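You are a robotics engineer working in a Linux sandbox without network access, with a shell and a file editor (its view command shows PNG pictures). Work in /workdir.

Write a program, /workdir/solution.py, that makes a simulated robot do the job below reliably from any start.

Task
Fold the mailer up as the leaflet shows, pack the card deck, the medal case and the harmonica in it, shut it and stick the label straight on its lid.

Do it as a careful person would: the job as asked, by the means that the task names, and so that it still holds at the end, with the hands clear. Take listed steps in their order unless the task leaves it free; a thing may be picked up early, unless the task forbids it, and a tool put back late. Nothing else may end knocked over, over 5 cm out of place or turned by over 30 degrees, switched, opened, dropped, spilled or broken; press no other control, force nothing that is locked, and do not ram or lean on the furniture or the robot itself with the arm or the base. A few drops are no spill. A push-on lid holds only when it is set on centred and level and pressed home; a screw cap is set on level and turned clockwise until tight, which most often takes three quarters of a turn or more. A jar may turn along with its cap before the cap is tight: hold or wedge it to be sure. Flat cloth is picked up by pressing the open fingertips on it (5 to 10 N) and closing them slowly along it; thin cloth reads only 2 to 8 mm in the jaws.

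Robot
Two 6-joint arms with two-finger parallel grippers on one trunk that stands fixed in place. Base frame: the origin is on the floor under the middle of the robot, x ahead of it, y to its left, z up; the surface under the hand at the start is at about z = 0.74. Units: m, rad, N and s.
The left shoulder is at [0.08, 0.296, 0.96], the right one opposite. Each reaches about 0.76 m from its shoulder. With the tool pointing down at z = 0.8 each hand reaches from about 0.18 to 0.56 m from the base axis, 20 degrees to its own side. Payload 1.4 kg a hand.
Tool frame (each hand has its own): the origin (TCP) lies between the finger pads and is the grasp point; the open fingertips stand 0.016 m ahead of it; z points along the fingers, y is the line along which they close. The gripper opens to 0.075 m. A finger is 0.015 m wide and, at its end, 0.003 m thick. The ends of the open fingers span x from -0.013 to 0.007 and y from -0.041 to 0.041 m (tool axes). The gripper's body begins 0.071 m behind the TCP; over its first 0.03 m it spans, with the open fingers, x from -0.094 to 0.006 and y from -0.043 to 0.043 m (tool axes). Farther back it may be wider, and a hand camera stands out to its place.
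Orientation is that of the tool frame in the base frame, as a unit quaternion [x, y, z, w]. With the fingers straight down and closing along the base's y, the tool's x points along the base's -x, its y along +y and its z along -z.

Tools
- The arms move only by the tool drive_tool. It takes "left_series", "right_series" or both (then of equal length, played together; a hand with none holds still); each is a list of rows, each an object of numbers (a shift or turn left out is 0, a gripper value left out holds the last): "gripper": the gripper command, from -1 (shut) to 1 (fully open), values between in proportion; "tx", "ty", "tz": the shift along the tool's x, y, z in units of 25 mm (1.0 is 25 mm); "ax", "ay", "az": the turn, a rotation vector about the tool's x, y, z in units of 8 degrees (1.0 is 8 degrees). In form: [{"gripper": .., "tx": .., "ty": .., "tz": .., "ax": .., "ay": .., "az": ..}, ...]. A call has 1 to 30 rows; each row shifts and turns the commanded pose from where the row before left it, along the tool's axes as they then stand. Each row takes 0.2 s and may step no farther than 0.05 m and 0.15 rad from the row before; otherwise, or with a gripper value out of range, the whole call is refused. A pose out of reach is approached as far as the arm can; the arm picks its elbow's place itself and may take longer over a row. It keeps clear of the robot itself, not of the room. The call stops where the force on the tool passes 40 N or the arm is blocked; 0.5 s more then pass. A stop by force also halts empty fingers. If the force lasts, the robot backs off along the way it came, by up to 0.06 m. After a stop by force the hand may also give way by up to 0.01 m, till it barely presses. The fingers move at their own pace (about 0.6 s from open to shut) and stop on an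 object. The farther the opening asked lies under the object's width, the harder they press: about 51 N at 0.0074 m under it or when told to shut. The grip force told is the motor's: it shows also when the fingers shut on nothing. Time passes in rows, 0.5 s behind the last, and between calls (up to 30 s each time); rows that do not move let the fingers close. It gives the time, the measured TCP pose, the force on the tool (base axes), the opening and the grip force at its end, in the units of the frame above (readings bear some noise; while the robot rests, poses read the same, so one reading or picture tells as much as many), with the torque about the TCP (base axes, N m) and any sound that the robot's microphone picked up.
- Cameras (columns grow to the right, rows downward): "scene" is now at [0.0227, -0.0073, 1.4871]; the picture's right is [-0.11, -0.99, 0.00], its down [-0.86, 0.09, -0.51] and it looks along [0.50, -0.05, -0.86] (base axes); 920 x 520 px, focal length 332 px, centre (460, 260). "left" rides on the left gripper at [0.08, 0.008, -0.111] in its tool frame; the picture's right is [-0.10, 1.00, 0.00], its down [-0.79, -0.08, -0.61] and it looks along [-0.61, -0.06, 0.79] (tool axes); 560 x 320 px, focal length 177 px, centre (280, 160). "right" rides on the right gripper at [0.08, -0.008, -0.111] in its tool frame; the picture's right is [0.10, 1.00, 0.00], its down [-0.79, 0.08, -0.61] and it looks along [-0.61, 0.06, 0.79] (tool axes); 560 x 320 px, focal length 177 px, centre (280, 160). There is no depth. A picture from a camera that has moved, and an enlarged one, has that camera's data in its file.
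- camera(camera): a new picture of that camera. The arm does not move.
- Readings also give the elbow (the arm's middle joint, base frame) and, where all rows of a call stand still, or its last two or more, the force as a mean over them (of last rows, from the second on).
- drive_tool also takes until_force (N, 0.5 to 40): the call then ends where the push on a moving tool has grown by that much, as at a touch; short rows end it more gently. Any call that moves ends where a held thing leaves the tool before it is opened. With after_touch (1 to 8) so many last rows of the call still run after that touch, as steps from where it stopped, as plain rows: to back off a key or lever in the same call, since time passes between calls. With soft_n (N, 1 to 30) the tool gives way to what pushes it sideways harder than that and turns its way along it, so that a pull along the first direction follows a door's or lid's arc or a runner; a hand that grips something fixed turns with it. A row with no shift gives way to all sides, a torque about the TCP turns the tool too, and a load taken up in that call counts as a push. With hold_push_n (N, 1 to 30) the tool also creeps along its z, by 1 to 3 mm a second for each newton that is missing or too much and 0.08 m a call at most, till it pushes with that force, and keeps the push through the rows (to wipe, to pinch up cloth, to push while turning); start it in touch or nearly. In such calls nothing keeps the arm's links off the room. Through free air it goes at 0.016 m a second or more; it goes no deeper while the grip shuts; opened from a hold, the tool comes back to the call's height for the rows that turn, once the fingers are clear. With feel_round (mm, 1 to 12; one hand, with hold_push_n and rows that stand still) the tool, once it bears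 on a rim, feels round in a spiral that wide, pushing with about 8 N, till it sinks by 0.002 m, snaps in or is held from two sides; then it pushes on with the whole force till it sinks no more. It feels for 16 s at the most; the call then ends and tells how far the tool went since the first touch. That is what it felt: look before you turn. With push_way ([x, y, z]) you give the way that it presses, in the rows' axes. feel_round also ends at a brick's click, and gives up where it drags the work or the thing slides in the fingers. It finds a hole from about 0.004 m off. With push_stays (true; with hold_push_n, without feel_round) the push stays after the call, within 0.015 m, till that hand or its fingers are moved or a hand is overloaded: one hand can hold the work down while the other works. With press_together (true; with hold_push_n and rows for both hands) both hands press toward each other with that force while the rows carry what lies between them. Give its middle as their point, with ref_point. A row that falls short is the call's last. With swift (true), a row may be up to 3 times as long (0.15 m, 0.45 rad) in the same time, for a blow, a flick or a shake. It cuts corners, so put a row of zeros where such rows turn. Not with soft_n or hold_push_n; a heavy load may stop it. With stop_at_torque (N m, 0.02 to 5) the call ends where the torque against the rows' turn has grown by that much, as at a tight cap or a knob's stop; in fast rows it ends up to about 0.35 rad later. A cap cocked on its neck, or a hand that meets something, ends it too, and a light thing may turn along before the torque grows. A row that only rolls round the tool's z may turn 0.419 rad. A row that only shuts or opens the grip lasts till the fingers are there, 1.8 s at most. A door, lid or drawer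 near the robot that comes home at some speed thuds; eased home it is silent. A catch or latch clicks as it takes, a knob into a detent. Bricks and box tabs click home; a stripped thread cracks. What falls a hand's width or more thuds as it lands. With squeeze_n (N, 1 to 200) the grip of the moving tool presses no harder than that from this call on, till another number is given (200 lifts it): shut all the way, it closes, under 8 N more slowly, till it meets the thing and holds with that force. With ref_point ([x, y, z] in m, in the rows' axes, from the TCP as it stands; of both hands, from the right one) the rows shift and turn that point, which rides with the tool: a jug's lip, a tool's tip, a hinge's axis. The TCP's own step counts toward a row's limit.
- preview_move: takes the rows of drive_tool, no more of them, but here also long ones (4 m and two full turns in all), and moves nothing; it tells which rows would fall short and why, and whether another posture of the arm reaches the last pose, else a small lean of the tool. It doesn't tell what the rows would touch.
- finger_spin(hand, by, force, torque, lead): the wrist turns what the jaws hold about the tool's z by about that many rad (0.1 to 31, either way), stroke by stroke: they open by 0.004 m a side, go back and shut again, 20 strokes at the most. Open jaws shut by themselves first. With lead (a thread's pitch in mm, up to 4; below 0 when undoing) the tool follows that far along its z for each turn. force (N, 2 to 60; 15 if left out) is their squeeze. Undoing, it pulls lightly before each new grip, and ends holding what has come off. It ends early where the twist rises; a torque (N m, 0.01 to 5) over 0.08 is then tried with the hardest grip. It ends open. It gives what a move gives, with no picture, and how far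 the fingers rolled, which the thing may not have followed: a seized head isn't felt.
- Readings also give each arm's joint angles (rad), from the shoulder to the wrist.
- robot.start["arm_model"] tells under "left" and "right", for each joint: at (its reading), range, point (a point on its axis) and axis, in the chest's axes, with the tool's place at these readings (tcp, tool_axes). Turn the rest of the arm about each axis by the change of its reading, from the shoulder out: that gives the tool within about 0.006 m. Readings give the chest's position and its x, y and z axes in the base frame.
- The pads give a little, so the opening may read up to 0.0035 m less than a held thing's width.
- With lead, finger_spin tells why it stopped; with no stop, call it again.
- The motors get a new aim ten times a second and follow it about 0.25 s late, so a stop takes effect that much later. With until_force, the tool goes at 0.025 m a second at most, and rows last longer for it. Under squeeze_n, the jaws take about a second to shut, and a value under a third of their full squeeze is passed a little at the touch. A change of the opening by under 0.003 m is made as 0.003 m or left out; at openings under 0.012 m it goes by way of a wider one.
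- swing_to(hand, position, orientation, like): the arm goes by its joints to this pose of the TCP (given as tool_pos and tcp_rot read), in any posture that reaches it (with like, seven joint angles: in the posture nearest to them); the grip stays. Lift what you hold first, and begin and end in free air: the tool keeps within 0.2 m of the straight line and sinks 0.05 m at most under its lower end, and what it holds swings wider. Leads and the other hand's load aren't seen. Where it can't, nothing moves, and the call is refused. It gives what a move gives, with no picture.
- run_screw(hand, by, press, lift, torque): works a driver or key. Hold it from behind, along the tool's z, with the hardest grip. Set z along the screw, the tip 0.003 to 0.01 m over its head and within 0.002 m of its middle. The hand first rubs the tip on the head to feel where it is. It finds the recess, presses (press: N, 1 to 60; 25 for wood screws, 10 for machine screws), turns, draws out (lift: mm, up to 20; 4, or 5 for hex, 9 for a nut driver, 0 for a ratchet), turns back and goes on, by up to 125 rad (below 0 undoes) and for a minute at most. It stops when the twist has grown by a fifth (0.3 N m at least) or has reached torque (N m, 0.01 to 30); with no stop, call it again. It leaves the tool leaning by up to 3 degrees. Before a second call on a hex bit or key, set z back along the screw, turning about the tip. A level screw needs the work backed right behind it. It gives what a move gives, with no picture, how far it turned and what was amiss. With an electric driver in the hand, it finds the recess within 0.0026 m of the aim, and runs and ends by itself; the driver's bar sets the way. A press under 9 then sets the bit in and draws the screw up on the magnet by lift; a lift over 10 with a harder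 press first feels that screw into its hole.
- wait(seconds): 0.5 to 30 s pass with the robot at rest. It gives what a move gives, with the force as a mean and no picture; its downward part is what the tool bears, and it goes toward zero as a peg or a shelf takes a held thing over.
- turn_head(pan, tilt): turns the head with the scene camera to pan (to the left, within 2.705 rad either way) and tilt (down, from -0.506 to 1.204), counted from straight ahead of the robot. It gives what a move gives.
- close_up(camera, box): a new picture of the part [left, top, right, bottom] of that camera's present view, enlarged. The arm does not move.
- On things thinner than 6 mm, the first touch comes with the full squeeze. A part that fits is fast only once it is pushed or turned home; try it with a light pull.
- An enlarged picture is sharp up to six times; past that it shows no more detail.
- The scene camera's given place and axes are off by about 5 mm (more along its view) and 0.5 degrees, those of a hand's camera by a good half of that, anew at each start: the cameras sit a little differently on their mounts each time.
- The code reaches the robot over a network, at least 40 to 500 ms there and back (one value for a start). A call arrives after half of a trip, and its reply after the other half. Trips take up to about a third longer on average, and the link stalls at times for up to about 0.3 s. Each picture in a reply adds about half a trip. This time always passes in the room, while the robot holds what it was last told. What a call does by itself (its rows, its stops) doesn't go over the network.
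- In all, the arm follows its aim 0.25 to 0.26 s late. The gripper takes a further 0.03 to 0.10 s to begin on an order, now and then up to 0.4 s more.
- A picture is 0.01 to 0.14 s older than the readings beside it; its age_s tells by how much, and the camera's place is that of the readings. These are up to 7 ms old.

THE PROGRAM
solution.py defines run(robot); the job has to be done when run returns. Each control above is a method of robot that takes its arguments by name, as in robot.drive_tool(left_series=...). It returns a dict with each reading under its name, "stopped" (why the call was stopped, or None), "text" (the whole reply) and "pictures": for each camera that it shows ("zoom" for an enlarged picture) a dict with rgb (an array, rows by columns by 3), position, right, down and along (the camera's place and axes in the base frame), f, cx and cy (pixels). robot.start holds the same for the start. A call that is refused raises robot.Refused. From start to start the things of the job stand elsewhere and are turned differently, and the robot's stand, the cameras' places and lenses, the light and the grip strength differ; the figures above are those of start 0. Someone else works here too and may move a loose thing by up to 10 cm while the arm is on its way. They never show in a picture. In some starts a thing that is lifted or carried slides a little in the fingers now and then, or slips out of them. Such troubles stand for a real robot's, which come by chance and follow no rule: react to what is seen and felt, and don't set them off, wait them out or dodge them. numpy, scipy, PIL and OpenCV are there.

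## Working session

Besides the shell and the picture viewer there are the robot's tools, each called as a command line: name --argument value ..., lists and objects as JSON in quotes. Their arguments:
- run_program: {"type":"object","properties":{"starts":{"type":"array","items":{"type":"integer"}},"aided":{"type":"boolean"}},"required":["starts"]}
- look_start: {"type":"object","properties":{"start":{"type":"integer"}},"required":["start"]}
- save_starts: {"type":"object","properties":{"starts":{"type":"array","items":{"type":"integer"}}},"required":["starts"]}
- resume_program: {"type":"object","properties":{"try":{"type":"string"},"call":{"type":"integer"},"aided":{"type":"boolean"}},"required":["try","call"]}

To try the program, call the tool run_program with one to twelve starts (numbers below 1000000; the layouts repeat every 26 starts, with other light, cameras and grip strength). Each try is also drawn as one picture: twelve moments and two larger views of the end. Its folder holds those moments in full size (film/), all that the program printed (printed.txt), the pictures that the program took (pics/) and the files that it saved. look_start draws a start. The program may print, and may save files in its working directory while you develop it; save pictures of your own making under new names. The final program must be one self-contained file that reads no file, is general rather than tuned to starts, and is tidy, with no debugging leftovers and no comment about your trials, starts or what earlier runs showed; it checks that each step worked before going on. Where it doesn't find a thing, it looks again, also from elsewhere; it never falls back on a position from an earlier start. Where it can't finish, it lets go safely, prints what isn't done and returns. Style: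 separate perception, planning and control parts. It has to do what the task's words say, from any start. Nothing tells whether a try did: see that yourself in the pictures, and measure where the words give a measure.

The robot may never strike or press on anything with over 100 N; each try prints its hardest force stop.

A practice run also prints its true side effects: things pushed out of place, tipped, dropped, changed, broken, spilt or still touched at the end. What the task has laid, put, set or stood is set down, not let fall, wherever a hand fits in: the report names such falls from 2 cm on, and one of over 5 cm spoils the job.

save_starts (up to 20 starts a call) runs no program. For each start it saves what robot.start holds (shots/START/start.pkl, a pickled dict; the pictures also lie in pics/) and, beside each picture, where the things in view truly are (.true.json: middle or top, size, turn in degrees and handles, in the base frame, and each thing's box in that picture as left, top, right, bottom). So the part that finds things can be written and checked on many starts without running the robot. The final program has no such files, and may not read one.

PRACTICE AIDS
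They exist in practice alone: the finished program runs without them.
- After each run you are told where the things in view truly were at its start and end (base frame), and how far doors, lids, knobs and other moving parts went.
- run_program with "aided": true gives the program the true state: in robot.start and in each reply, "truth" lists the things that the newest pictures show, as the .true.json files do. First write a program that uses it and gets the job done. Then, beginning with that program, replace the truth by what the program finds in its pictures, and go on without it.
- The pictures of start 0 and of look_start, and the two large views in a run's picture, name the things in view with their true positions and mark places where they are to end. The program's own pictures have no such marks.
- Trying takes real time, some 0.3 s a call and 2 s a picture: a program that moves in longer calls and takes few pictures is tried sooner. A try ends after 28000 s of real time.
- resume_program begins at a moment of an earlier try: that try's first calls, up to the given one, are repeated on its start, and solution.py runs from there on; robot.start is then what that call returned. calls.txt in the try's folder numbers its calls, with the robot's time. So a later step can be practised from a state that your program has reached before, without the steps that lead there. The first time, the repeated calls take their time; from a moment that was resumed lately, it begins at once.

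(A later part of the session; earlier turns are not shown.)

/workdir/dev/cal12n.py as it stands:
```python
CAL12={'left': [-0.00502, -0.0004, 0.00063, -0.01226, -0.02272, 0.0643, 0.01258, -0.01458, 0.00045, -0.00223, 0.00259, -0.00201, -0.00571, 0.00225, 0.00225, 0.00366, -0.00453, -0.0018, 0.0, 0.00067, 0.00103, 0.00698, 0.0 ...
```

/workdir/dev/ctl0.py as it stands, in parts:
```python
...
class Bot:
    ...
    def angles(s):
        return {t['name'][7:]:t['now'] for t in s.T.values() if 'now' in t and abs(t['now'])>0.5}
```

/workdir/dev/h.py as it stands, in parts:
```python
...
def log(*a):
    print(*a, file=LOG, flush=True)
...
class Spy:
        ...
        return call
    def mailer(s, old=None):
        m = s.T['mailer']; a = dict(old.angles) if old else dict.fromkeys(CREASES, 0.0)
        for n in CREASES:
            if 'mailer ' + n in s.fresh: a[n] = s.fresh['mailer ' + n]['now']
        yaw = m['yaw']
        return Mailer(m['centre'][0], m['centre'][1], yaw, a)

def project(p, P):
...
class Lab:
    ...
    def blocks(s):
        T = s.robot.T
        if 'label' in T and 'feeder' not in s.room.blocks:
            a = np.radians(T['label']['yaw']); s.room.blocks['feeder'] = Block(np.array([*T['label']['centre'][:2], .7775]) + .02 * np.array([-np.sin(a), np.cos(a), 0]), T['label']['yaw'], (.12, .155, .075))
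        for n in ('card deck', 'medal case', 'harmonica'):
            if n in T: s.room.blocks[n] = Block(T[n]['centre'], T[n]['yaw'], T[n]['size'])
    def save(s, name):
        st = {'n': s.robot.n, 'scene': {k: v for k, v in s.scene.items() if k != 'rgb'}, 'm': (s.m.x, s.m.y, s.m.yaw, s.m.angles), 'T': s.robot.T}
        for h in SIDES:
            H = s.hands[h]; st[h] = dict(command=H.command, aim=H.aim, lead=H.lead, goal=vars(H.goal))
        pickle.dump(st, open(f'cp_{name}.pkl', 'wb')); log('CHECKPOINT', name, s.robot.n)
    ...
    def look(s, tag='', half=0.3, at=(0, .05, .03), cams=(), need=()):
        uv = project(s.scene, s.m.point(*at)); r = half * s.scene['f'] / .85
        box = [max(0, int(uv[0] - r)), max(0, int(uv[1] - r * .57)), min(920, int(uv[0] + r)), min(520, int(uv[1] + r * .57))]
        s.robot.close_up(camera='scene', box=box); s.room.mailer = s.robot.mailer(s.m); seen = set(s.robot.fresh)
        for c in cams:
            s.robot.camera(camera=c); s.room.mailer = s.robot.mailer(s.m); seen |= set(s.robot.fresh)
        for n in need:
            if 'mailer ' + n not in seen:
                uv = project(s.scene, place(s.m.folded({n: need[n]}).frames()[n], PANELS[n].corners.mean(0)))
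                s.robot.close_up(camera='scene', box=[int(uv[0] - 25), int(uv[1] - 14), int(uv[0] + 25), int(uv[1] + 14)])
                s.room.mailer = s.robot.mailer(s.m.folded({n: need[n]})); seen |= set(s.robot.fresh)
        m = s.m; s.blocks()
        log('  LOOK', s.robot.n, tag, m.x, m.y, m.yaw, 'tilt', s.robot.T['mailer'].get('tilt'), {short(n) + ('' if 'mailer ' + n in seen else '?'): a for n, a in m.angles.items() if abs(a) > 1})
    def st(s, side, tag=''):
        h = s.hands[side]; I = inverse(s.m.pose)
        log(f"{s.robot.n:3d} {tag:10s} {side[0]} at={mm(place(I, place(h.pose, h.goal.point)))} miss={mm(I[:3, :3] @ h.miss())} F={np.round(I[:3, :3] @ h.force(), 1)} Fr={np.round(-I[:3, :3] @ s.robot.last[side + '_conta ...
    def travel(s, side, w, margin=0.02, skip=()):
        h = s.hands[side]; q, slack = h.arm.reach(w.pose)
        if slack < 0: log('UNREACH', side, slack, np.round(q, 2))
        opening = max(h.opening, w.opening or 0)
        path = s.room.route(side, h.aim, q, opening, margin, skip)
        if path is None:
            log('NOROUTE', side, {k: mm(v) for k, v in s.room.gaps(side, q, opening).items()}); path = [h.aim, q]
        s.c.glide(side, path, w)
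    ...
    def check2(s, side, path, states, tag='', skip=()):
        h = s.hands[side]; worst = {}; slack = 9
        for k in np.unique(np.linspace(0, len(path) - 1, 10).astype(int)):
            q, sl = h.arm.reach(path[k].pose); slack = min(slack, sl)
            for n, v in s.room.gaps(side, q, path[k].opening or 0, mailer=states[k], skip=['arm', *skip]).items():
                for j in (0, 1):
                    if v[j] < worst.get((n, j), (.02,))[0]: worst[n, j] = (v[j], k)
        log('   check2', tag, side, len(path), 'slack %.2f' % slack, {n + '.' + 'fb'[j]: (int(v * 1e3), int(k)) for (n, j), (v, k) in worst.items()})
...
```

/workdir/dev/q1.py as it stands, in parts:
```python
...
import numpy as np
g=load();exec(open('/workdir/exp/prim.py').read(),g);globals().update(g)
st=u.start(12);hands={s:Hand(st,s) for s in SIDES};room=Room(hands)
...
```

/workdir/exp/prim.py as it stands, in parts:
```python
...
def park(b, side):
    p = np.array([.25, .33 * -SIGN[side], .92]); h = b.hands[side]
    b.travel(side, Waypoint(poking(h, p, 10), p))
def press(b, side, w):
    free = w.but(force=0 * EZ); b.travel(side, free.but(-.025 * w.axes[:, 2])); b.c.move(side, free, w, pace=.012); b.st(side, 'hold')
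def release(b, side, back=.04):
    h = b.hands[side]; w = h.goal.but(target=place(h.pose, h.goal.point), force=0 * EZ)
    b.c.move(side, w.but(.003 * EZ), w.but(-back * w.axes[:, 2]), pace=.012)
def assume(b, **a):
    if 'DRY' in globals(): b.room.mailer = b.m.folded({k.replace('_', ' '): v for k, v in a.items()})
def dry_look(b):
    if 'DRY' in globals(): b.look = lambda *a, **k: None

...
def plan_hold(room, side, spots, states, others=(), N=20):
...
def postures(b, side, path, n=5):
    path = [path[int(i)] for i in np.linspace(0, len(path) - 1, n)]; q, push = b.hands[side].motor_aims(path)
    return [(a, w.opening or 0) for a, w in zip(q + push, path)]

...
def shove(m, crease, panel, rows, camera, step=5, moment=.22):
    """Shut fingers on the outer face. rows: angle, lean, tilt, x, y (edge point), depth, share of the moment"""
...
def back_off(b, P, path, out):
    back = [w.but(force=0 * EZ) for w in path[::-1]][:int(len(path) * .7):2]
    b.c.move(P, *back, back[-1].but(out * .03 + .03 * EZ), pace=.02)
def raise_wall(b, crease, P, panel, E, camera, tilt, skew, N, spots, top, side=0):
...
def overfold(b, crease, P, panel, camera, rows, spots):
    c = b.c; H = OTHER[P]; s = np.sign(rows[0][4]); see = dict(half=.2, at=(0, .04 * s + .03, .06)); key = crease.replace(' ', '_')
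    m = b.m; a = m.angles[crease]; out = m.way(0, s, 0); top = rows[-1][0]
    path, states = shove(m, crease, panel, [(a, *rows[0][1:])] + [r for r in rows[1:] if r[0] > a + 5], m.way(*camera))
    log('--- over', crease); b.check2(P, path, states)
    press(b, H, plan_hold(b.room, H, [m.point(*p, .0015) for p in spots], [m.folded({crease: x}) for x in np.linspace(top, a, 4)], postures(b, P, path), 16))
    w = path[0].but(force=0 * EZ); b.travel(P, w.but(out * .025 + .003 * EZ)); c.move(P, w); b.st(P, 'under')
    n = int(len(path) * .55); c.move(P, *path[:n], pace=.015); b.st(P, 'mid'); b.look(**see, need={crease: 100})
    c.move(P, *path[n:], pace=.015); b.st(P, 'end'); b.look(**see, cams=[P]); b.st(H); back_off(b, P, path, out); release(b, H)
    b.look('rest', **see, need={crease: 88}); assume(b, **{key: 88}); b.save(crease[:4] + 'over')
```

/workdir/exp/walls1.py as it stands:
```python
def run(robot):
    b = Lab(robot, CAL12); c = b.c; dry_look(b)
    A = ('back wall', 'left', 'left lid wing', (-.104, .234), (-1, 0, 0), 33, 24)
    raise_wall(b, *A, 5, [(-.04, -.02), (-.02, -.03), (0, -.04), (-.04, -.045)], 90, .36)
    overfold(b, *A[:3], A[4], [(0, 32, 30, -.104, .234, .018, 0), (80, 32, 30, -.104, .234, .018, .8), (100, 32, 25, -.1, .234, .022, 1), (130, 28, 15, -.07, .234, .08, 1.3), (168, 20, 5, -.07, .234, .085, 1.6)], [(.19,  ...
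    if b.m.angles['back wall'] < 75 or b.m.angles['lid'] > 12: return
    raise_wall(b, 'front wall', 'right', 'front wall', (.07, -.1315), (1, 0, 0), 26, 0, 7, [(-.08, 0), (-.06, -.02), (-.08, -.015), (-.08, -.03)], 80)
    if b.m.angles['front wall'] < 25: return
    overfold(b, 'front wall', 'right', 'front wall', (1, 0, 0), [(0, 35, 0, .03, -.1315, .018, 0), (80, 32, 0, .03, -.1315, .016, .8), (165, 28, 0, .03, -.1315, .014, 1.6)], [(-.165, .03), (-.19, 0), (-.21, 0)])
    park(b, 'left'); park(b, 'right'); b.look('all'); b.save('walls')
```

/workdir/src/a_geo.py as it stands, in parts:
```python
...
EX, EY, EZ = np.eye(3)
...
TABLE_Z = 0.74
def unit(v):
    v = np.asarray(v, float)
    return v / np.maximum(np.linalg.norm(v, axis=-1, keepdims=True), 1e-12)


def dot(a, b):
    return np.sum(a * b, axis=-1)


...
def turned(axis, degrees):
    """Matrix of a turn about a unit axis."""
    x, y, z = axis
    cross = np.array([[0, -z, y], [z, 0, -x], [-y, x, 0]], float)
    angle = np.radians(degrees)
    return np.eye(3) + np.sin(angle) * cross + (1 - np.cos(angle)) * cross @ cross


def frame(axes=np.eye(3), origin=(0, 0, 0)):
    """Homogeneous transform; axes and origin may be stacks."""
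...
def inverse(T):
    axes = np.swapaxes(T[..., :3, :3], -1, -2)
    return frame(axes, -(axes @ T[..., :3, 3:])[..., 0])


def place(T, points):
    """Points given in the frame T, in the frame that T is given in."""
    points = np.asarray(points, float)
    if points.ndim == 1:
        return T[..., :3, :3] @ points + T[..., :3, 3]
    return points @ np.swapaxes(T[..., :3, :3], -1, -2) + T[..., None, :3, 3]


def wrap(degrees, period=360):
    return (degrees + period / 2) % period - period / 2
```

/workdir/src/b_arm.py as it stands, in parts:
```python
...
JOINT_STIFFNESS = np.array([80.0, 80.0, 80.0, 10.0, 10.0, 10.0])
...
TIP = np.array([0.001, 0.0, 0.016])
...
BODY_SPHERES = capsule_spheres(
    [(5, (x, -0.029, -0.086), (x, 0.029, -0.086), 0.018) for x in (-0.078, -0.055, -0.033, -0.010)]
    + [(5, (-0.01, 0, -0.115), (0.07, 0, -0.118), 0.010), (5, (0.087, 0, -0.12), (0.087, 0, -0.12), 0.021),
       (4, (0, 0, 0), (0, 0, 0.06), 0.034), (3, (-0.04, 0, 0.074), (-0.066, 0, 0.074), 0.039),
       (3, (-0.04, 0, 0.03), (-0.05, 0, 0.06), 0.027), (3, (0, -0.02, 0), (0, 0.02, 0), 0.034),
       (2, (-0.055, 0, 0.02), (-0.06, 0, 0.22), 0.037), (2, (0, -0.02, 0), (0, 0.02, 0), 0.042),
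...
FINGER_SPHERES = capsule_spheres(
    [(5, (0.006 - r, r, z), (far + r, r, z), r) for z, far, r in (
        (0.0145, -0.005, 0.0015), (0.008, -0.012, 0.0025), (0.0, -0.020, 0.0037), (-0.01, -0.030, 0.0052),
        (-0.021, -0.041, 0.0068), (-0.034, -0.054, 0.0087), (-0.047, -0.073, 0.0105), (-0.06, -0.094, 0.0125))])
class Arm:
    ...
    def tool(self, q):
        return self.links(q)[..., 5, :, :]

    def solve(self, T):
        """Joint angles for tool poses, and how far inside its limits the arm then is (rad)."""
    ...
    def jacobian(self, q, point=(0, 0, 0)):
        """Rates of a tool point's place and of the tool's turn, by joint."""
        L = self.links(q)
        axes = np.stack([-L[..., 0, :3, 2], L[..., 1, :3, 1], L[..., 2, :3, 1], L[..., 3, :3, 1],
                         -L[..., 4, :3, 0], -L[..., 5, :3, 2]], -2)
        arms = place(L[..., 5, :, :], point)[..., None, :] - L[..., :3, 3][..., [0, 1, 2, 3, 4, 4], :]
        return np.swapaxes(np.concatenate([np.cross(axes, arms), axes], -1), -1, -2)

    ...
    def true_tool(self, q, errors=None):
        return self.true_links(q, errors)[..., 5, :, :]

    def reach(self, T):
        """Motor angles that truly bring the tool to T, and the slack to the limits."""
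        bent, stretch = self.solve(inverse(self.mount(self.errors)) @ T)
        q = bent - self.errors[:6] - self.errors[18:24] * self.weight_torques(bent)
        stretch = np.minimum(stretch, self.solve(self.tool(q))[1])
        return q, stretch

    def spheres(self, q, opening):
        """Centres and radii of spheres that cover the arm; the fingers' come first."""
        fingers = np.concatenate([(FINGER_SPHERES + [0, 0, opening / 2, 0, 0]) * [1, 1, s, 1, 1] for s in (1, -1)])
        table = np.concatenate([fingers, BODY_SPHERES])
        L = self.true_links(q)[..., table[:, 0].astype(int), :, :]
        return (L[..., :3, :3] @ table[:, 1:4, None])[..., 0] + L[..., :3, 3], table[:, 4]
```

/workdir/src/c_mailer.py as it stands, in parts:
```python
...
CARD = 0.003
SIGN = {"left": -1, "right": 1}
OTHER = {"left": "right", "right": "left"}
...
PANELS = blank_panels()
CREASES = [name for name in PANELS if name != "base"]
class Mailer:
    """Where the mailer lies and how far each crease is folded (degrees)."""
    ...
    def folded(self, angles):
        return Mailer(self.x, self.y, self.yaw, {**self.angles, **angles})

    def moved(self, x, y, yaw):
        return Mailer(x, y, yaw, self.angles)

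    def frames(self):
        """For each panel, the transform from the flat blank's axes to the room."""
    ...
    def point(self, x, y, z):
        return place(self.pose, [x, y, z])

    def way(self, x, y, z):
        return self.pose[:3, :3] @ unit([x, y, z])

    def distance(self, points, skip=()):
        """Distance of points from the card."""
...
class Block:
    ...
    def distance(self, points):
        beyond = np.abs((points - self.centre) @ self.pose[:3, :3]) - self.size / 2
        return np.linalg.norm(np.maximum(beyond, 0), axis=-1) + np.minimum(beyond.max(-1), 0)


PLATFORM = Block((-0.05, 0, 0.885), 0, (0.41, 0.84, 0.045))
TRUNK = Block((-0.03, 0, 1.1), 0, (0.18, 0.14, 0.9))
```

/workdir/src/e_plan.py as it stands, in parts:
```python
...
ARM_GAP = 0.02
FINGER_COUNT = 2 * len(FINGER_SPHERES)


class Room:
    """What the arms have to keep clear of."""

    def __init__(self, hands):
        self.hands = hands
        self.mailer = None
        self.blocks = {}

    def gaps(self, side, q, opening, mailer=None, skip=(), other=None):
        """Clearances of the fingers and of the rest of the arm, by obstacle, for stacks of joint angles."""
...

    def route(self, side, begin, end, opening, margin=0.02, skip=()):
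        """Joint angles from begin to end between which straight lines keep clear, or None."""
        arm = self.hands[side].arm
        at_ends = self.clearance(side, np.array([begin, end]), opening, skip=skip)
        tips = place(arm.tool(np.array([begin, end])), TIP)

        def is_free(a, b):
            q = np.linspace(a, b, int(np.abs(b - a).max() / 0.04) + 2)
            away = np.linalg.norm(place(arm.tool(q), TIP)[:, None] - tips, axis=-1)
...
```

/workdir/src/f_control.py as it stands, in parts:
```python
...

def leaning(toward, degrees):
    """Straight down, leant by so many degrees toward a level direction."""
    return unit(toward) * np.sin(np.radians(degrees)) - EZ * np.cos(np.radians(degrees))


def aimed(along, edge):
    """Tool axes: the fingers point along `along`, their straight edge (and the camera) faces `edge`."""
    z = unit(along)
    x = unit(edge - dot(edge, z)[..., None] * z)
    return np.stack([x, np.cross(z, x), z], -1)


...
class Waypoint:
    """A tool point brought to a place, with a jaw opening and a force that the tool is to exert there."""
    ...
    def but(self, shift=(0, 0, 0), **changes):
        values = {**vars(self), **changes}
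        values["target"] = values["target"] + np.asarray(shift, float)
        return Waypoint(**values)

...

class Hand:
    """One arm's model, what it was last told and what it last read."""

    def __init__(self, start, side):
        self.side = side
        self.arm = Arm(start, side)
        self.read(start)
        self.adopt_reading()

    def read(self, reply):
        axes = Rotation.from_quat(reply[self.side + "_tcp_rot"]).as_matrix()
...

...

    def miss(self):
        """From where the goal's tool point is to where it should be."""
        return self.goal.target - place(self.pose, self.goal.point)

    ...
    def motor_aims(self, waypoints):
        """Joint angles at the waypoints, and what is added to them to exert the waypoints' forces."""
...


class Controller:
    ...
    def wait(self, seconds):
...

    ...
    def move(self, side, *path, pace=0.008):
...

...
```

```bash
cd /workdir
python3 - <<'E'
s=open('dev/h.py').read()
s=s.replace("""        return Mailer(m['centre'][0], m['centre'][1], yaw, a)
""","""        M = Mailer(m['centre'][0], m['centre'][1], yaw, a)
        seen = [n for n in CREASES if 'mailer ' + n in s.fresh]; free = set()
        for n in seen:
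            p = PANELS[n].parent
            while p != 'base':
                if p not in seen: free.add(p)
                p = PANELS[p].parent
        free = sorted(free); s.fitted = set(free)
        if free:
            def res(v):
                F = M.folded(dict(zip(free, v))).frames()
                return np.r_[np.concatenate([place(F[n], centroid(n)) - s.fresh['mailer ' + n]['centre'] for n in seen]), 1e-5 * (v - [a[n] for n in free])]
            M = M.folded({n: round(float(v), 1) for n, v in zip(free, least_squares(res, [a[n] + 1. for n in free]).x)})
        return M
def centroid(n):
    M = cv2.moments((PANELS[n].corners[:, :2] * 1e3).astype(np.float32)); return np.array([M['m10'], M['m01'], 0]) / M['m00'] / 1e3
""")
s=s.replace("seen = set(s.robot.fresh)","seen = s.robot.known()").replace("seen |= set(s.robot.fresh)","seen |= s.robot.known()")
s=s.replace("    def mailer(s, old=None):","    def known(s): return set(s.fresh) | {'mailer ' + n for n in s.fitted}\n    def mailer(s, old=None):")
open('dev/h.py','w').write(s)
open('exp/creep.py','w').write('''def run(robot):
    b = Lab(robot, CAL12); c = b.c; dry_look(b); P, H = 'left', 'right'; crease = 'back wall'; see = dict(half=.2, at=(0, .07, .06))
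    m = b.m; out = m.way(0, 1, 0); a = m.angles[crease]
    rows = [(a, 32, 30, -.104, .234, .018, 0), (80, 32, 30, -.104, .234, .018, .8), (98, 32, 25, -.1, .234, .022, 1), (122, 30, 15, -.06, .234, .116, 1.1), (142, 22, 5, -.05, .234, .116, 1.4)]
    path, states = shove(m, crease, 'left lid wing', rows, m.way(-1, 0, 0), 4); b.check2(P, path, states)
    press(b, H, plan_hold(b.room, H, [m.point(*p, .0015) for p in [(.19, 0), (.21, 0), (.19, .03)]], [m.folded({crease: x}) for x in np.linspace(165, a, 4)], postures(b, P, path), 16))
    w = path[0].but(force=0 * EZ); b.travel(P, w.but(out * .025 + .003 * EZ)); c.move(P, w); c.move(P, *path, pace=.015)
    for top, share, hold in ((142, 1.4, 0), (142, 1.4, 1), (142, 1.4, 3), (150, 2.6, 0), (158, 4, 0)):
        path, states = shove(m, crease, 'left lid wing', [(70, 45, 15, -.06, .234, .116, 0), (90, 42, 15, -.06, .234, .116, .3), (122, 30, 15, -.06, .234, .116, 1.1), (138, 22, 5, -.05, .234, .116, 1.3), (top, 22, 5, -.05, .234, .116, share)], m.way(-1, 0, 0), 4)
        if top > 142 or hold: c.move(P, *path[2:], pace=.015)
        b.st(P, 'end'); b.look('pressed', **see, cams=[P])
        for k in range(hold): c.wait(30)
        c.move(P, *[w.but(force=0 * EZ) for w in path[:1:-1]], path[2].but(out * .02, force=0 * EZ), pace=.015); b.st(P, 'off'); b.look('rest %d %d' % (top, hold), **see, cams=[P])
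''')
E
dev/mk prim+creep 12 30:backup
```

```text
   check2  left 28 slack 0.29 {'mailer.f': (-11, 6), 'mailer.b': (18, 6)}
   check holdplan right 60 score 0.025 F 16 [ 0.25  0.43 -0.87] [-0.16  1.11  1.11  0.63  2.   -0.31] [190.   30.    1.5]
 rows 266
resume runs/030_start12 call 33
```

resume_program --try "030_start12" --call 33 --aided true

```text
start 12: the program ran to its end; ended at 281 s after 39 calls; force stops 0; side effects: keepsake box right inner is still touched; picture: runs/031_start12/film.png
truly, at the start (base frame, m): mailer middle [0.41, 0.033, 0.741], turned -87.0 degrees; card deck middle [0.47, 0.441, 0.748], turned -139.0 degrees; mailer inside top [0.414, 0.033, 0.743], turned -87.0 degrees; medal case middle [0.597, 0.334, 0.748], turned -174.0 degrees; harmonica middle [0.296, -0.266, 0.748], turned -151.0 degrees; label middle [0.524, -0.319, 0.815], turned -88.0 degrees; mailer left front ear middle [0.31, 0.15, 0.741], turned to -0.0 degrees (shut 90.0, open 0.0); mailer left wall top middle [0.402, 0.208, 0.741], turned to 0.0 degrees (shut 90.0, open 0.0); mailer left inner wall middle [0.4, 0.247, 0.741], turned to 0.0 degrees (shut 90.0, open 0.0); mailer left outer wall middle [0.403, 0.168, 0.741], turned to -0.0 degrees (shut 90.0, open 0.0); mailer right front ear middle [0.321, -0.093, 0.741], turned to -0.0 degrees (shut 90.0, open 0.0); mailer front wall middle [0.315, 0.029, 0.741], turned to -0.0 degrees (shut 90.0, open 0.0); mailer left back ear middle [0.498, 0.159, 0.741], turned to 0.0 degrees (shut 90.0, open 0.0); mailer right outer wall middle [0.416, -0.102, 0.741], turned to -0.0 degrees (shut 90.0, open 0.0); mailer right wall top middle [0.418, -0.142, 0.741], turned to 0.0 degrees (shut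 90.0, open 0.0); mailer back wall middle [0.505, 0.037, 0.741], turned to -0.0 degrees (shut 90.0, open 0.0)
truly, at the end (base frame, m): mailer middle [0.41, -0.002, 0.742], turned -49.0 degrees; card deck middle [0.47, 0.441, 0.748], turned -139.0 degrees; mailer inside top [0.413, 0.001, 0.743], turned -49.0 degrees; medal case middle [0.597, 0.334, 0.748], turned -174.0 degrees; harmonica middle [0.296, -0.266, 0.748], turned -151.0 degrees; label middle [0.524, -0.319, 0.815], turned -88.0 degrees; mailer right wall top middle [0.524, -0.135, 0.741], turned to -0.3 degrees (shut 90.0, open 0.0); mailer right inner wall middle [0.549, -0.164, 0.741], turned to 0.3 degrees (shut 90.0, open 0.0); mailer right outer wall middle [0.498, -0.104, 0.742], turned to -0.0 degrees (shut 90.0, open 0.0); mailer back wall middle [0.458, 0.039, 0.778], turned to 83.2 degrees (shut 90.0, open 0.0); mailer left back ear middle [0.381, 0.133, 0.776], turned to -5.6 degrees (shut 90.0, open 0.0); mailer right back ear middle [0.539, -0.051, 0.776], turned to -5.6 degrees (shut 90.0, open 0.0); mailer left lid wing middle [0.391, 0.132, 0.871], turned to 1.3 degrees (shut 90.0, open 0.0); mailer lid middle [0.466, 0.046, 0.871], turned to 0.8 degrees (shut 90.0, open 0.0); mailer right front ear middle [0.418, -0.155, 0.743], turned to 1.3 degrees (shut 90.0, open 0.0); mailer right lid wing middle [0.54, -0.041, 0.871], turned to -0.0 degrees (shut 90.0, open 0.0)
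truly, parts that move: mailer left front ear turns from 90 (shut) to 0 (open) degrees: -0 at the start, -0 to -0 on the way, 0 at the end; mailer left wall top turns from 90 (shut) to 0 (open) degrees: 0 at the start, 0 to 0.1 on the way, 0.1 at the end; mailer left inner wall turns from 90 (shut) to 0 (open) degrees: 0 at the start, 0 to 0 on the way, -0 at the end; mailer left outer wall turns from 90 (shut) to 0 (open) degrees: -0 at the start, -0 to 0.5 on the way, 0 at the end; mailer right front ear turns from 90 (shut) to 0 (open) degrees: -0 at the start, -0 to 1.3 on the way, 1.3 at the end; mailer front wall turns from 90 (shut) to 0 (open) degrees: -0 at the start, -0 to 2.7 on the way, 1.3 at the end; mailer left back ear turns from 90 (shut) to 0 (open) degrees: 0 at the start, -15.4 to 0 on the way, -5.6 at the end; mailer right outer wall turns from 90 (shut) to 0 (open) degrees: -0 at the start, -0 to 0.5 on the way, -0 at the end
```

```bash
cd /workdir && dev/lg | cut -c1-170
```

```text
/workdir/runs/031_start12
 35 hold       r at=[189.8  27.1   0.3] miss=[0.2 2.9 1.2] F=[ -0.2   0.9 -16.5] Fr=[ -1.5  -0.3 -16.2] w=0.0
 39 end        l at=[-63.3   2.4  44.1] miss=[13.3 10.9 -6.8] F=[ 1.3 -2.  -5.2] Fr=[ 4.6 -0.9 -5.6] w=0.0
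  LOOK 41 pressed 0.411 -0.001 -50.0 tilt 0 {'FW?': 1.3, 'BW': 137.7, 'LID': 1.5, 'LBE': -4.0, 'LLW': 1.4, 'RBE': -4.0}
 42 off        l at=[-61.1  96.8  56.9] miss=[1.7 0.5 0.5] F=[-0.9  1.7  3.2] Fr=[ 4.8  5.2 -0.6] w=0.0
  LOOK 44 rest 142 0 0.411 -0.001 -50.0 tilt 0 {'FW': 1.5, 'BW': 70.2, 'LID': 1.1, 'LBE': -1.3, 'LLW': 1.4, 'RFE': 1.3, 'RBE': -1.3}
 45 end        l at=[-59.9  14.3  37.4] miss=[9.1 3.3 0. ] F=[ 0.8 -3.  -4.4] Fr=[-1.2 -4.6 -4.4] w=0.0
  LOOK 47 pressed 0.411 -0.001 -50.0 tilt 0 {'FW?': 1.5, 'BW': 137.7, 'LBE': -3.9, 'LLW': 1.4, 'RFE?': 1.3, 'RBE': -3.9}
 49 off        l at=[-60.7  96.   56.2] miss=[1.3 1.2 1.2] F=[-1.4  2.5  5. ] Fr=[-6.4 -5.9  0.3] w=0.0
  LOOK 51 rest 142 1 0.411 -0.001 -50.0 tilt 0 {'FW': 1.5, 'BW': 80.2, 'LLW': 1.4, 'RFE': 1.3}
 52 end        l at=[-60.2  12.7  38.4] miss=[ 9.4  5.  -1. ] F=[ 0.8 -2.7 -4.4] Fr=[-2.6 -4.9 -5.7] w=0.0
  LOOK 54 pressed 0.411 -0.001 -50.0 tilt 0 {'FW?': 1.5, 'BW': 137.8, 'LBE': -4.0, 'LLW': 1.4, 'RFE?': 1.3, 'RBE': -4.0}
 58 off        l at=[-60.3  96.1  56.4] miss=[0.9 1.1 1. ] F=[-1.4  2.2  4.1] Fr=[4.6 4.2 0.2] w=0.0
  LOOK 60 rest 142 3 0.41 -0.002 -49.0 tilt 0 {'FW': 1.4, 'BW': 80.8, 'LBE': -1.2, 'LLW': 1.4, 'RFE': 1.3, 'RBE': -1.2}
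 61 end        l at=[-60.3  12.1  34.8] miss=[ 9.5  3.1 -4.2] F=[  0.6  -5.3 -11.4] Fr=[ -2.6  -5.9 -11.3] w=0.0
  LOOK 63 pressed 0.41 -0.002 -49.0 tilt 0 {'FW?': 1.4, 'BW': 141.6, 'LBE': -9.5, 'LLW': 1.4, 'RFE?': 1.3, 'RBE': -9.5}
 64 off        l at=[-58.6  98.2  56.1] miss=[0.8 1.4 1.3] F=[-1.5  2.4  4.6] Fr=[2.7 2.5 0.7] w=0.0
  LOOK 66 rest 150 0 0.41 -0.002 -49.0 tilt 0 {'FW': 1.4, 'BW': 81.5, 'LBE': -1.3, 'LLW': 1.3, 'RFE': 1.3, 'RBE': -1.3}
 67 end        l at=[-59.6   9.4  33.1] miss=[ 8.7  2.  -9.7] F=[  0.7  -6.8 -18.6] Fr=[ -2.6  -8.3 -17.7] w=0.0
  LOOK 69 pressed 0.41 -0.002 -49.0 tilt 0 {'FW?': 1.4, 'BW': 144.4, 'LBE': -15.4, 'LLW': 1.3, 'RFE?': 1.3, 'RBE': -15.4}
 70 off        l at=[-58.8  98.   57. ] miss=[1.  1.6 0.4] F=[-1.1  2.   3.5] Fr=[ 5.4  6.  -0.2] w=0.0
  LOOK 72 rest 158 0 0.41 -0.002 -49.0 tilt 0 {'FW': 1.5, 'BW': 83.2, 'LBE': -5.6, 'LLW': 1.3, 'RFE': 1.3, 'RBE': -5.6}
```

```bash
cd /workdir
cat >> src/e_plan.py <<'E'


TIP_CORNERS = TIP + np.array([(x, y, 0) for x in (-0.005, 0.005) for y in (-0.003, 0.003)])
POKE_AXES = np.array([aimed(leaning(turned(EZ, way) @ EX, lean), turned(EZ, way + roll) @ EX)
                      for lean in (8, 20, 32, 44, 56, 68) for way in range(0, 360, 45 if lean < 10 else 20)
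                      for roll in range(0, 360, 30)])


class Touch:
    """A spot that the shut fingertips press on, the way they press, the force and the mailer's shape meanwhile."""

    def __init__(self, spot, way, force, mailer):
        self.spot, self.way, self.force, self.mailer = spot, unit(way), np.array(force, float), mailer

    def tool_points(self, axes):
        """The part of the tips that meets the spot first."""
        weights = np.exp((self.way @ axes) @ TIP_CORNERS.T / 0.0007)
        return weights @ TIP_CORNERS / weights.sum(-1, keepdims=True)

    def waypoint(self, axes):
        return Waypoint(axes, self.spot, self.tool_points(axes), 0, self.force)


def rate_pokes(room, side, touch, axes, others):
    """Joint angles and margins (m) for the tool axes that may serve for a touch."""
    arm = room.hands[side].arm
    axes = axes[axes[:, :, 2] @ touch.way > -0.15]
    q, slack = arm.reach(frame(axes, touch.spot - (axes @ touch.tool_points(axes)[..., None])[..., 0]))
    keep = slack > 0.08
    axes, q, slack = axes[keep], q[keep], slack[keep]
    give = touch.force @ arm.jacobian(q, TIP)[:, :3] / JOINT_STIFFNESS
    aims = q + give
    margin = np.minimum(np.minimum(slack, arm.solve(arm.tool(aims))[1]) * 0.08, (0.3 - np.abs(give).max(1)) * 0.2)
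    for stage in range(3):
        keep = np.argsort(-margin)[:np.clip(np.sum(margin > 0.002), 40, None)]
        axes, q, aims, margin = axes[keep], q[keep], aims[keep], margin[keep]
        if stage == 0:
            margin = np.minimum(margin, room.poke_margin(side, q, touch.mailer))
        elif stage == 1:
            for angles in (q, aims):
                margin = np.minimum(margin, room.robot_margin(side, angles, others))
    return axes, q, margin


def plan_pokes(room, side, touches, keys=6, others=None):
    """Waypoints for a row of touches, with the tool turned so that it keeps clear; and the least margin."""
    chosen = np.unique(np.linspace(0, len(touches) - 1, keys).round().astype(int))
    layers, costs, links = [], None, []
    for k in chosen:
        axes, q, margin = rate_pokes(room, side, touches[k], POKE_AXES, others)
        if len(q) == 0:
            return None, -np.inf
        own = np.exp(-margin / 0.007) + 0.01 * np.abs(q[:, 5]) + 0.03 * axes[:, 2, 2]
        if layers:
            total = costs[:, None] + 0.3 * np.sum((layers[-1][1][:, None] - q) ** 2, axis=-1)
            links.append(total.argmin(0))
            own = own + total.min(0)
        costs = own
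        layers.append((axes, q, margin))
    picks = [costs.argmin()]
    for link in links[::-1]:
        picks.insert(0, link[picks[0]])
    key_q = np.array([layer[1][i] for layer, i in zip(layers, picks)])
    q = np.stack([np.interp(np.arange(len(touches)), chosen, column) for column in key_q.T], -1)
    axes = room.hands[side].arm.true_tool(q)[:, :3, :3]
    return [t.waypoint(a) for t, a in zip(touches, axes)], min(layer[2][i] for layer, i in zip(layers, picks))
E
python3 - <<'E'
s=open('/workdir/src/e_plan.py').read()
s=s.replace('''    def route(self''','''    def poke_margin(self, side, q, mailer, opening=0):
        """Clearance from things, where the very ends of the fingers may touch."""
        centres, radii = self.hands[side].arm.spheres(q, opening)
        allowance = np.zeros(len(radii))
        allowance[:FINGER_COUNT] = np.tile(np.interp(FINGER_SPHERES[:, 3], [-0.05, -0.01, 0.008], [0, 0.008, 0.03]), 2)
        distances = [centres[..., 2] - TABLE_Z, mailer.distance(centres)]
        distances += [block.distance(centres) for block in self.blocks.values()]
        return (np.min(distances, axis=0) - radii + allowance).min(-1)

    def robot_margin(self, side, q, others=None, opening=0):
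        """Clearance from the robot's own body and from postures of the other arm (its present one by default)."""
        partner = self.hands[OTHER[side]]
        centres, radii = self.hands[side].arm.spheres(q, opening)
        centres, radii = centres[..., BULKY, :], radii[BULKY]
        nearest = np.minimum(PLATFORM.distance(centres), TRUNK.distance(centres))
        for posture in partner.postures() if others is None else others:
            theirs, their_radii = (values[BULKY] for values in partner.arm.spheres(*posture))
            squares = dot(centres, centres)[..., None] + dot(theirs, theirs) - 2 * centres @ theirs.T
            nearest = np.minimum(nearest, (np.sqrt(np.maximum(squares, 0)) - their_radii).min(-1))
        return (nearest - radii).min(-1) - ARM_GAP

    def route(self''')
s=s.replace("FINGER_COUNT = 2 * len(FINGER_SPHERES)\n","FINGER_COUNT = 2 * len(FINGER_SPHERES)\nBULKY = np.r_[0:FINGER_COUNT:3, FINGER_COUNT:FINGER_COUNT + len(BODY_SPHERES)]\n")
# move helpers ahead of the planners
f=open('/workdir/src/f_control.py').read()
i=f.index('def leaning');j=f.index('class Hand')
helpers=f[i:j];f=f[:i]+f[j:]
f=f.replace('''    def miss(self):''','''    def postures(self):
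        """Joint angles and opening, as they are and as they are commanded."""
        return [(self.q, self.opening), (self.arm.solve(self.command)[0], self.opening)]

    def miss(self):''')
s=s.replace("class Room:",helpers+"class Room:")
open('/workdir/src/e_plan.py','w').write(s);open('/workdir/src/f_control.py','w').write(f)
s=open('/workdir/exp/prim.py').read()
s=s.replace("""    n = int(len(path) * .55); c.move(P, *path[:n], pace=.015); b.st(P, 'mid'); b.look(**see, need={crease: 100})
    c.move(P, *path[n:], pace=.015); b.st(P, 'end'); b.look(**see, cams=[P]); b.st(H); back_off(b, P, path, out); release(b, H)""","""    c.move(P, *path, pace=.015); b.st(P, 'end'); c.wait(20); b.st(H); back_off(b, P, path, out); release(b, H)""")
s+='''
def pinch_way(m, side, x, tilt, camera, depth=.012, force=0):
    F = m.frames()['front wall']; A = aimed(F[:3, 1], m.way(camera, 0, 0)) @ turned(EY, -tilt)
    return Waypoint(A, place(F, [x, -.1315 + depth, 0]), 0 * EZ, 0, -force * EZ)
def plan_pinch(b, side, states, others=None, xs=(.03, .05, .07)):
    best = None; s = SIGN[side]
    for x in xs:
        for camera in (s, -s):
            for tilt in (-30, -15, 0, 15, 30, 40):
                score = .03
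                for m in states:
                    w = pinch_way(m, side, s * x, tilt, camera, force=10); q, slack = b.hands[side].arm.reach(w.pose)
                    qc = sum(b.hands[side].motor_aims([w]))[0]
                    g = b.room.gaps(side, q, .03, mailer=m, skip=['arm', 'front wall'])
                    score = min(score, slack * .08, min(min(v) for v in g.values()), *(b.room.robot_margin(side, a, others or []) for a in (q, qc)))
                score += .0001 * tilt * camera * s + .05 * x
                if best is None or score > best[0]: best = (score, s * x, tilt, camera)
    log('   check pinch', side, best); return best[1:]
def pinch(b, side, grip, upright=88, force=10):
    m = b.m; w = pinch_way(m, side, *grip).but(opening=.03)
    b.travel(side, w.but(-.045 * w.axes[:, 2])); b.c.move(side, w, pace=.012); b.c.move(side, *[w.but(opening=0)] * 4)
    b.room.mailer = m = m.folded({'front wall': upright}); b.c.move(side, pinch_way(m, side, *grip), pinch_way(m, side, *grip, force=force), pace=.01); b.st(side, 'pinch')
def unpinch(b, side):
    h = b.hands[side]; w = h.goal.but(force=0 * EZ); b.c.move(side, w, *[w.but(opening=.03)] * 3, w.but(-.05 * w.axes[:, 2], opening=.03), pace=.012)
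def slide_box(b, side, grip, goal):
    m = b.m; turn = wrap(goal[2] - m.yaw); n = int(max(abs(turn) / 4, np.hypot(goal[0] - m.x, goal[1] - m.y) / .015)) + 1
    stages = [m.moved(m.x + (goal[0] - m.x) * t, m.y + (goal[1] - m.y) * t, m.yaw + turn * t) for t in np.linspace(0, 1, n + 1)]
    b.c.move(side, *[pinch_way(s, side, *grip) for s in stages], pace=.012); b.room.mailer = stages[-1]
def sweep(m, crease, at, angles, moment, rest=None, extra=lambda a: {}):
    out = []; P = PANELS[crease]; rest = angles[0] if rest is None else rest
    for a in angles:
        s = m.folded({crease: a, **extra(a)}); F = s.frames()[crease]; lever = (np.array([*at, 0]) - P.hinge) @ P.outward
        out.append(Touch(place(F, [*at, -CARD / 2]), F[:3, 2], F[:3, 2] * moment / lever * np.clip((a - rest) / 25, 0, 1), s))
    return out
def fold_ear(b, name, top=140, hold=10):
    P = name.split()[0]; m = b.m; wall = PANELS[name].parent; a = m.angles[name]; sy = 1 if wall == 'back wall' else -1
    extra = (lambda x: {wall: np.interp(x, [0, 30, 90, 140], [m.angles[wall], 87, m.angles[wall], m.angles[wall] - 3])}) if sy > 0 else (lambda x: {})
    T = sweep(m, name, (SIGN[P] * .137, sy * .085), np.r_[a - 18, np.linspace(a, top, 20)], .09, a, extra); T[0].mailer = m
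    t0 = time.time(); path, margin = plan_pokes(b.room, P, T); I = inverse(m.pose)[:3, :3]
    log('   check ear', name, 'margin %.3f' % margin, 't %.1f' % (time.time() - t0), [np.round(I @ w.axes[:, 2], 1).tolist() for w in path[::10]], [np.round(I @ w.axes[:, 0], 1).tolist() for w in path[::10]])
    b.travel(P, path[0]); b.c.move(P, *path, pace=.01); b.st(P, 'ear end'); b.look(half=.12, at=(SIGN[P] * .09, sy * .03, .04), need={name: top})
    if hold: b.c.wait(hold)
    w = path[len(path) // 3].but(force=0 * EZ)
    b.c.move(P, *[p.but(force=0 * EZ) for p in path[:len(path) // 3:-2]], w, w.but(-.03 * w.axes[:, 2] + .02 * EZ), pace=.015)
    b.look('rest', half=.15, at=(SIGN[P] * .06, 0, .04), need={name: 80}); assume(b, **{name: 80})
'''
open('/workdir/exp/prim.py','w').write(s)
open('/workdir/exp/walls2.py','w').write('''def run(robot):
    b = Lab(robot, CAL12); c = b.c; dry_look(b)
    overfold(b, 'back wall', 'left', 'left lid wing', (-1, 0, 0), [(0, 32, 30, -.104, .234, .018, 0), (80, 32, 30, -.104, .234, .018, .8), (98, 32, 25, -.1, .234, .022, 1), (122, 30, 15, -.06, .234, .116, 1.1), (140, 22, 5, -.05, .234, .116, 1.4), (142, 22, 5, -.05, .234, .116, 2.5)], [(.19, 0), (.21, 0), (.19, .03)])
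    if b.m.angles['back wall'] < 75 or b.m.angles['lid'] > 12: return
    raise_wall(b, 'front wall', 'right', 'front wall', (.07, -.1315), (1, 0, 0), 26, 0, 7, [(-.08, 0), (-.06, -.02), (-.08, -.015), (-.08, -.03)], 80)
    if b.m.angles['front wall'] < 25: return
    overfold(b, 'front wall', 'right', 'front wall', (1, 0, 0), [(0, 35, 0, .03, -.1315, .018, 0), (80, 32, 0, .03, -.1315, .016, .8), (140, 28, 0, .03, -.1315, .014, 1.4), (142, 28, 0, .03, -.1315, .014, 2.5)], [(-.165, .03), (-.19, 0), (-.21, 0)])
    park(b, 'left'); b.look('all'); b.save('walls')
    goal = (.40, .035, -90); grip = plan_pinch(b, 'right', [b.m, b.m.moved(*goal)]); pinch(b, 'right', grip, force=0); slide_box(b, 'right', grip, goal)
    b.c.move('right', pinch_way(b.m, 'right', *grip, force=10)); b.st('right', 'held'); b.look('turned'); b.save('turned')
    fold_ear(b, 'left front ear'); b.save('ear1'); fold_ear(b, 'left back ear'); b.save('ear2')
''')
E
dev/mk prim+walls2 12 30:backup
```

```text
   check2  left 23 slack 0.29 {'mailer.f': (-9, 2), 'mailer.b': (18, 4)}
   check holdplan right 60 score 0.025 F 16 [ 0.26  0.22 -0.94] [-0.19  1.04  1.16  0.69  1.77 -0.09] [210.    0.    1.5]
   check  right slack 0.14 {'table': (1, 69), 'feeder': (135, 16), 'mailer': (0, 77)}
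   check holdplan left 60 score 0.015 F 18 [ 0.09 -0.49 -0.87] [ 0.65  0.52  2.16  0.05  1.23 -0.73] [-80.  -30.    1.5]
   check2  right 22 slack 0.44 {'mailer.f': (0, 21)}
   check holdplan left 60 score 0.025 F 16 [-0.17 -0.3  -0.94] [0.22 0.58 2.19 0.5  1.25 0.63] [-210.    -0.     1.5]
   check pinch right (np.float64(0.030723900079776368), 0.05, 15, 1)
   check ear left front ear margin 0.014 t 0.6 [[0.6, 0.3, -0.7], [0.6, 0.3, -0.7], [0.7, 0.1, -0.7]] [[0.7, -0.7, 0.3], [0.7, -0.7, 0.3], [0.7, -0.5, 0.5]]
   check ear left back ear margin 0.007 t 0.5 [[0.5, -0.1, -0.8], [0.8, 0.1, -0.6], [0.9, 0.2, -0.4]] [[0.2, -0.9, 0.2], [0.4, -0.9, 0.3], [0.2, -0.9, 0.2]]
 rows 538
resume runs/030_start12 call 33
```

resume_program --try "030_start12" --call 33 --aided true

```text
start 12: the program ran to its end; ended at 254 s after 56 calls; force stops 0; side effects: none; picture: runs/032_start12/film.png
truly, at the start (base frame, m): mailer middle [0.41, 0.033, 0.741], turned -87.0 degrees; card deck middle [0.47, 0.441, 0.748], turned -139.0 degrees; mailer inside top [0.414, 0.033, 0.743], turned -87.0 degrees; medal case middle [0.597, 0.334, 0.748], turned -174.0 degrees; harmonica middle [0.296, -0.266, 0.748], turned -151.0 degrees; label middle [0.524, -0.319, 0.815], turned -88.0 degrees; mailer left front ear middle [0.31, 0.15, 0.741], turned to -0.0 degrees (shut 90.0, open 0.0); mailer left wall top middle [0.402, 0.208, 0.741], turned to 0.0 degrees (shut 90.0, open 0.0); mailer left inner wall middle [0.4, 0.247, 0.741], turned to 0.0 degrees (shut 90.0, open 0.0); mailer left outer wall middle [0.403, 0.168, 0.741], turned to -0.0 degrees (shut 90.0, open 0.0); mailer right front ear middle [0.321, -0.093, 0.741], turned to -0.0 degrees (shut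 90.0, open 0.0); mailer front wall middle [0.315, 0.029, 0.741], turned to -0.0 degrees (shut 90.0, open 0.0); mailer left back ear middle [0.498, 0.159, 0.741], turned to 0.0 degrees (shut 90.0, open 0.0); mailer right outer wall middle [0.416, -0.102, 0.741], turned to -0.0 degrees (shut 90.0, open 0.0); mailer right wall top middle [0.418, -0.142, 0.741], turned to 0.0 degrees (shut 90.0, open 0.0); mailer back wall middle [0.505, 0.037, 0.741], turned to -0.0 degrees (shut 90.0, open 0.0)
truly, at the end (base frame, m): mailer middle [0.422, 0.017, 0.741], turned -41.0 degrees; mailer inside top [0.425, 0.02, 0.743], turned -41.0 degrees; medal case middle [0.597, 0.334, 0.748], turned -174.0 degrees; harmonica middle [0.296, -0.266, 0.748], turned -151.0 degrees; label middle [0.524, -0.319, 0.815], turned -88.0 degrees; mailer left outer wall middle [0.32, 0.106, 0.742], turned to 0.0 degrees (shut 90.0, open 0.0); mailer left back ear middle [0.378, 0.151, 0.775], turned to -8.5 degrees (shut 90.0, open 0.0); mailer left wall top middle [0.29, 0.132, 0.742], turned to 0.0 degrees (shut 90.0, open 0.0); mailer right front ear middle [0.451, -0.133, 0.742], turned to 1.0 degrees (shut 90.0, open 0.0); mailer front wall middle [0.359, -0.054, 0.742], turned to 0.0 degrees (shut 90.0, open 0.0); mailer left front ear middle [0.269, 0.026, 0.742], turned to 0.0 degrees (shut 90.0, open 0.0); mailer left lid wing middle [0.395, 0.16, 0.868], turned to 1.3 degrees (shut 90.0, open 0.0); mailer left inner wall middle [0.261, 0.158, 0.742], turned to -0.0 degrees (shut 90.0, open 0.0); mailer back wall middle [0.467, 0.069, 0.777], turned to 75.8 degrees (shut 90.0, open 0.0); mailer lid middle [0.482, 0.086, 0.868], turned to 0.5 degrees (shut 90.0, open 0.0); mailer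 right outer wall middle [0.524, -0.072, 0.742], turned to 0.0 degrees (shut 90.0, open 0.0)
truly, parts that move: mailer left front ear turns from 90 (shut) to 0 (open) degrees: -0 at the start, -0 to -0 on the way, 0 at the end; mailer left wall top turns from 90 (shut) to 0 (open) degrees: 0 at the start, 0 to 0.1 on the way, 0 at the end; mailer left inner wall turns from 90 (shut) to 0 (open) degrees: 0 at the start, 0 to 0 on the way, -0 at the end; mailer left outer wall turns from 90 (shut) to 0 (open) degrees: -0 at the start, -0 to 0.5 on the way, 0 at the end; mailer right front ear turns from 90 (shut) to 0 (open) degrees: -0 at the start, -0 to 1 on the way, 1 at the end; mailer front wall turns from 90 (shut) to 0 (open) degrees: -0 at the start, -0 to 1.3 on the way, 0 at the end; mailer left back ear turns from 90 (shut) to 0 (open) degrees: 0 at the start, -21.1 to 0 on the way, -8.5 at the end; mailer right outer wall turns from 90 (shut) to 0 (open) degrees: -0 at the start, -0.1 to 0.5 on the way, 0 at the end
```

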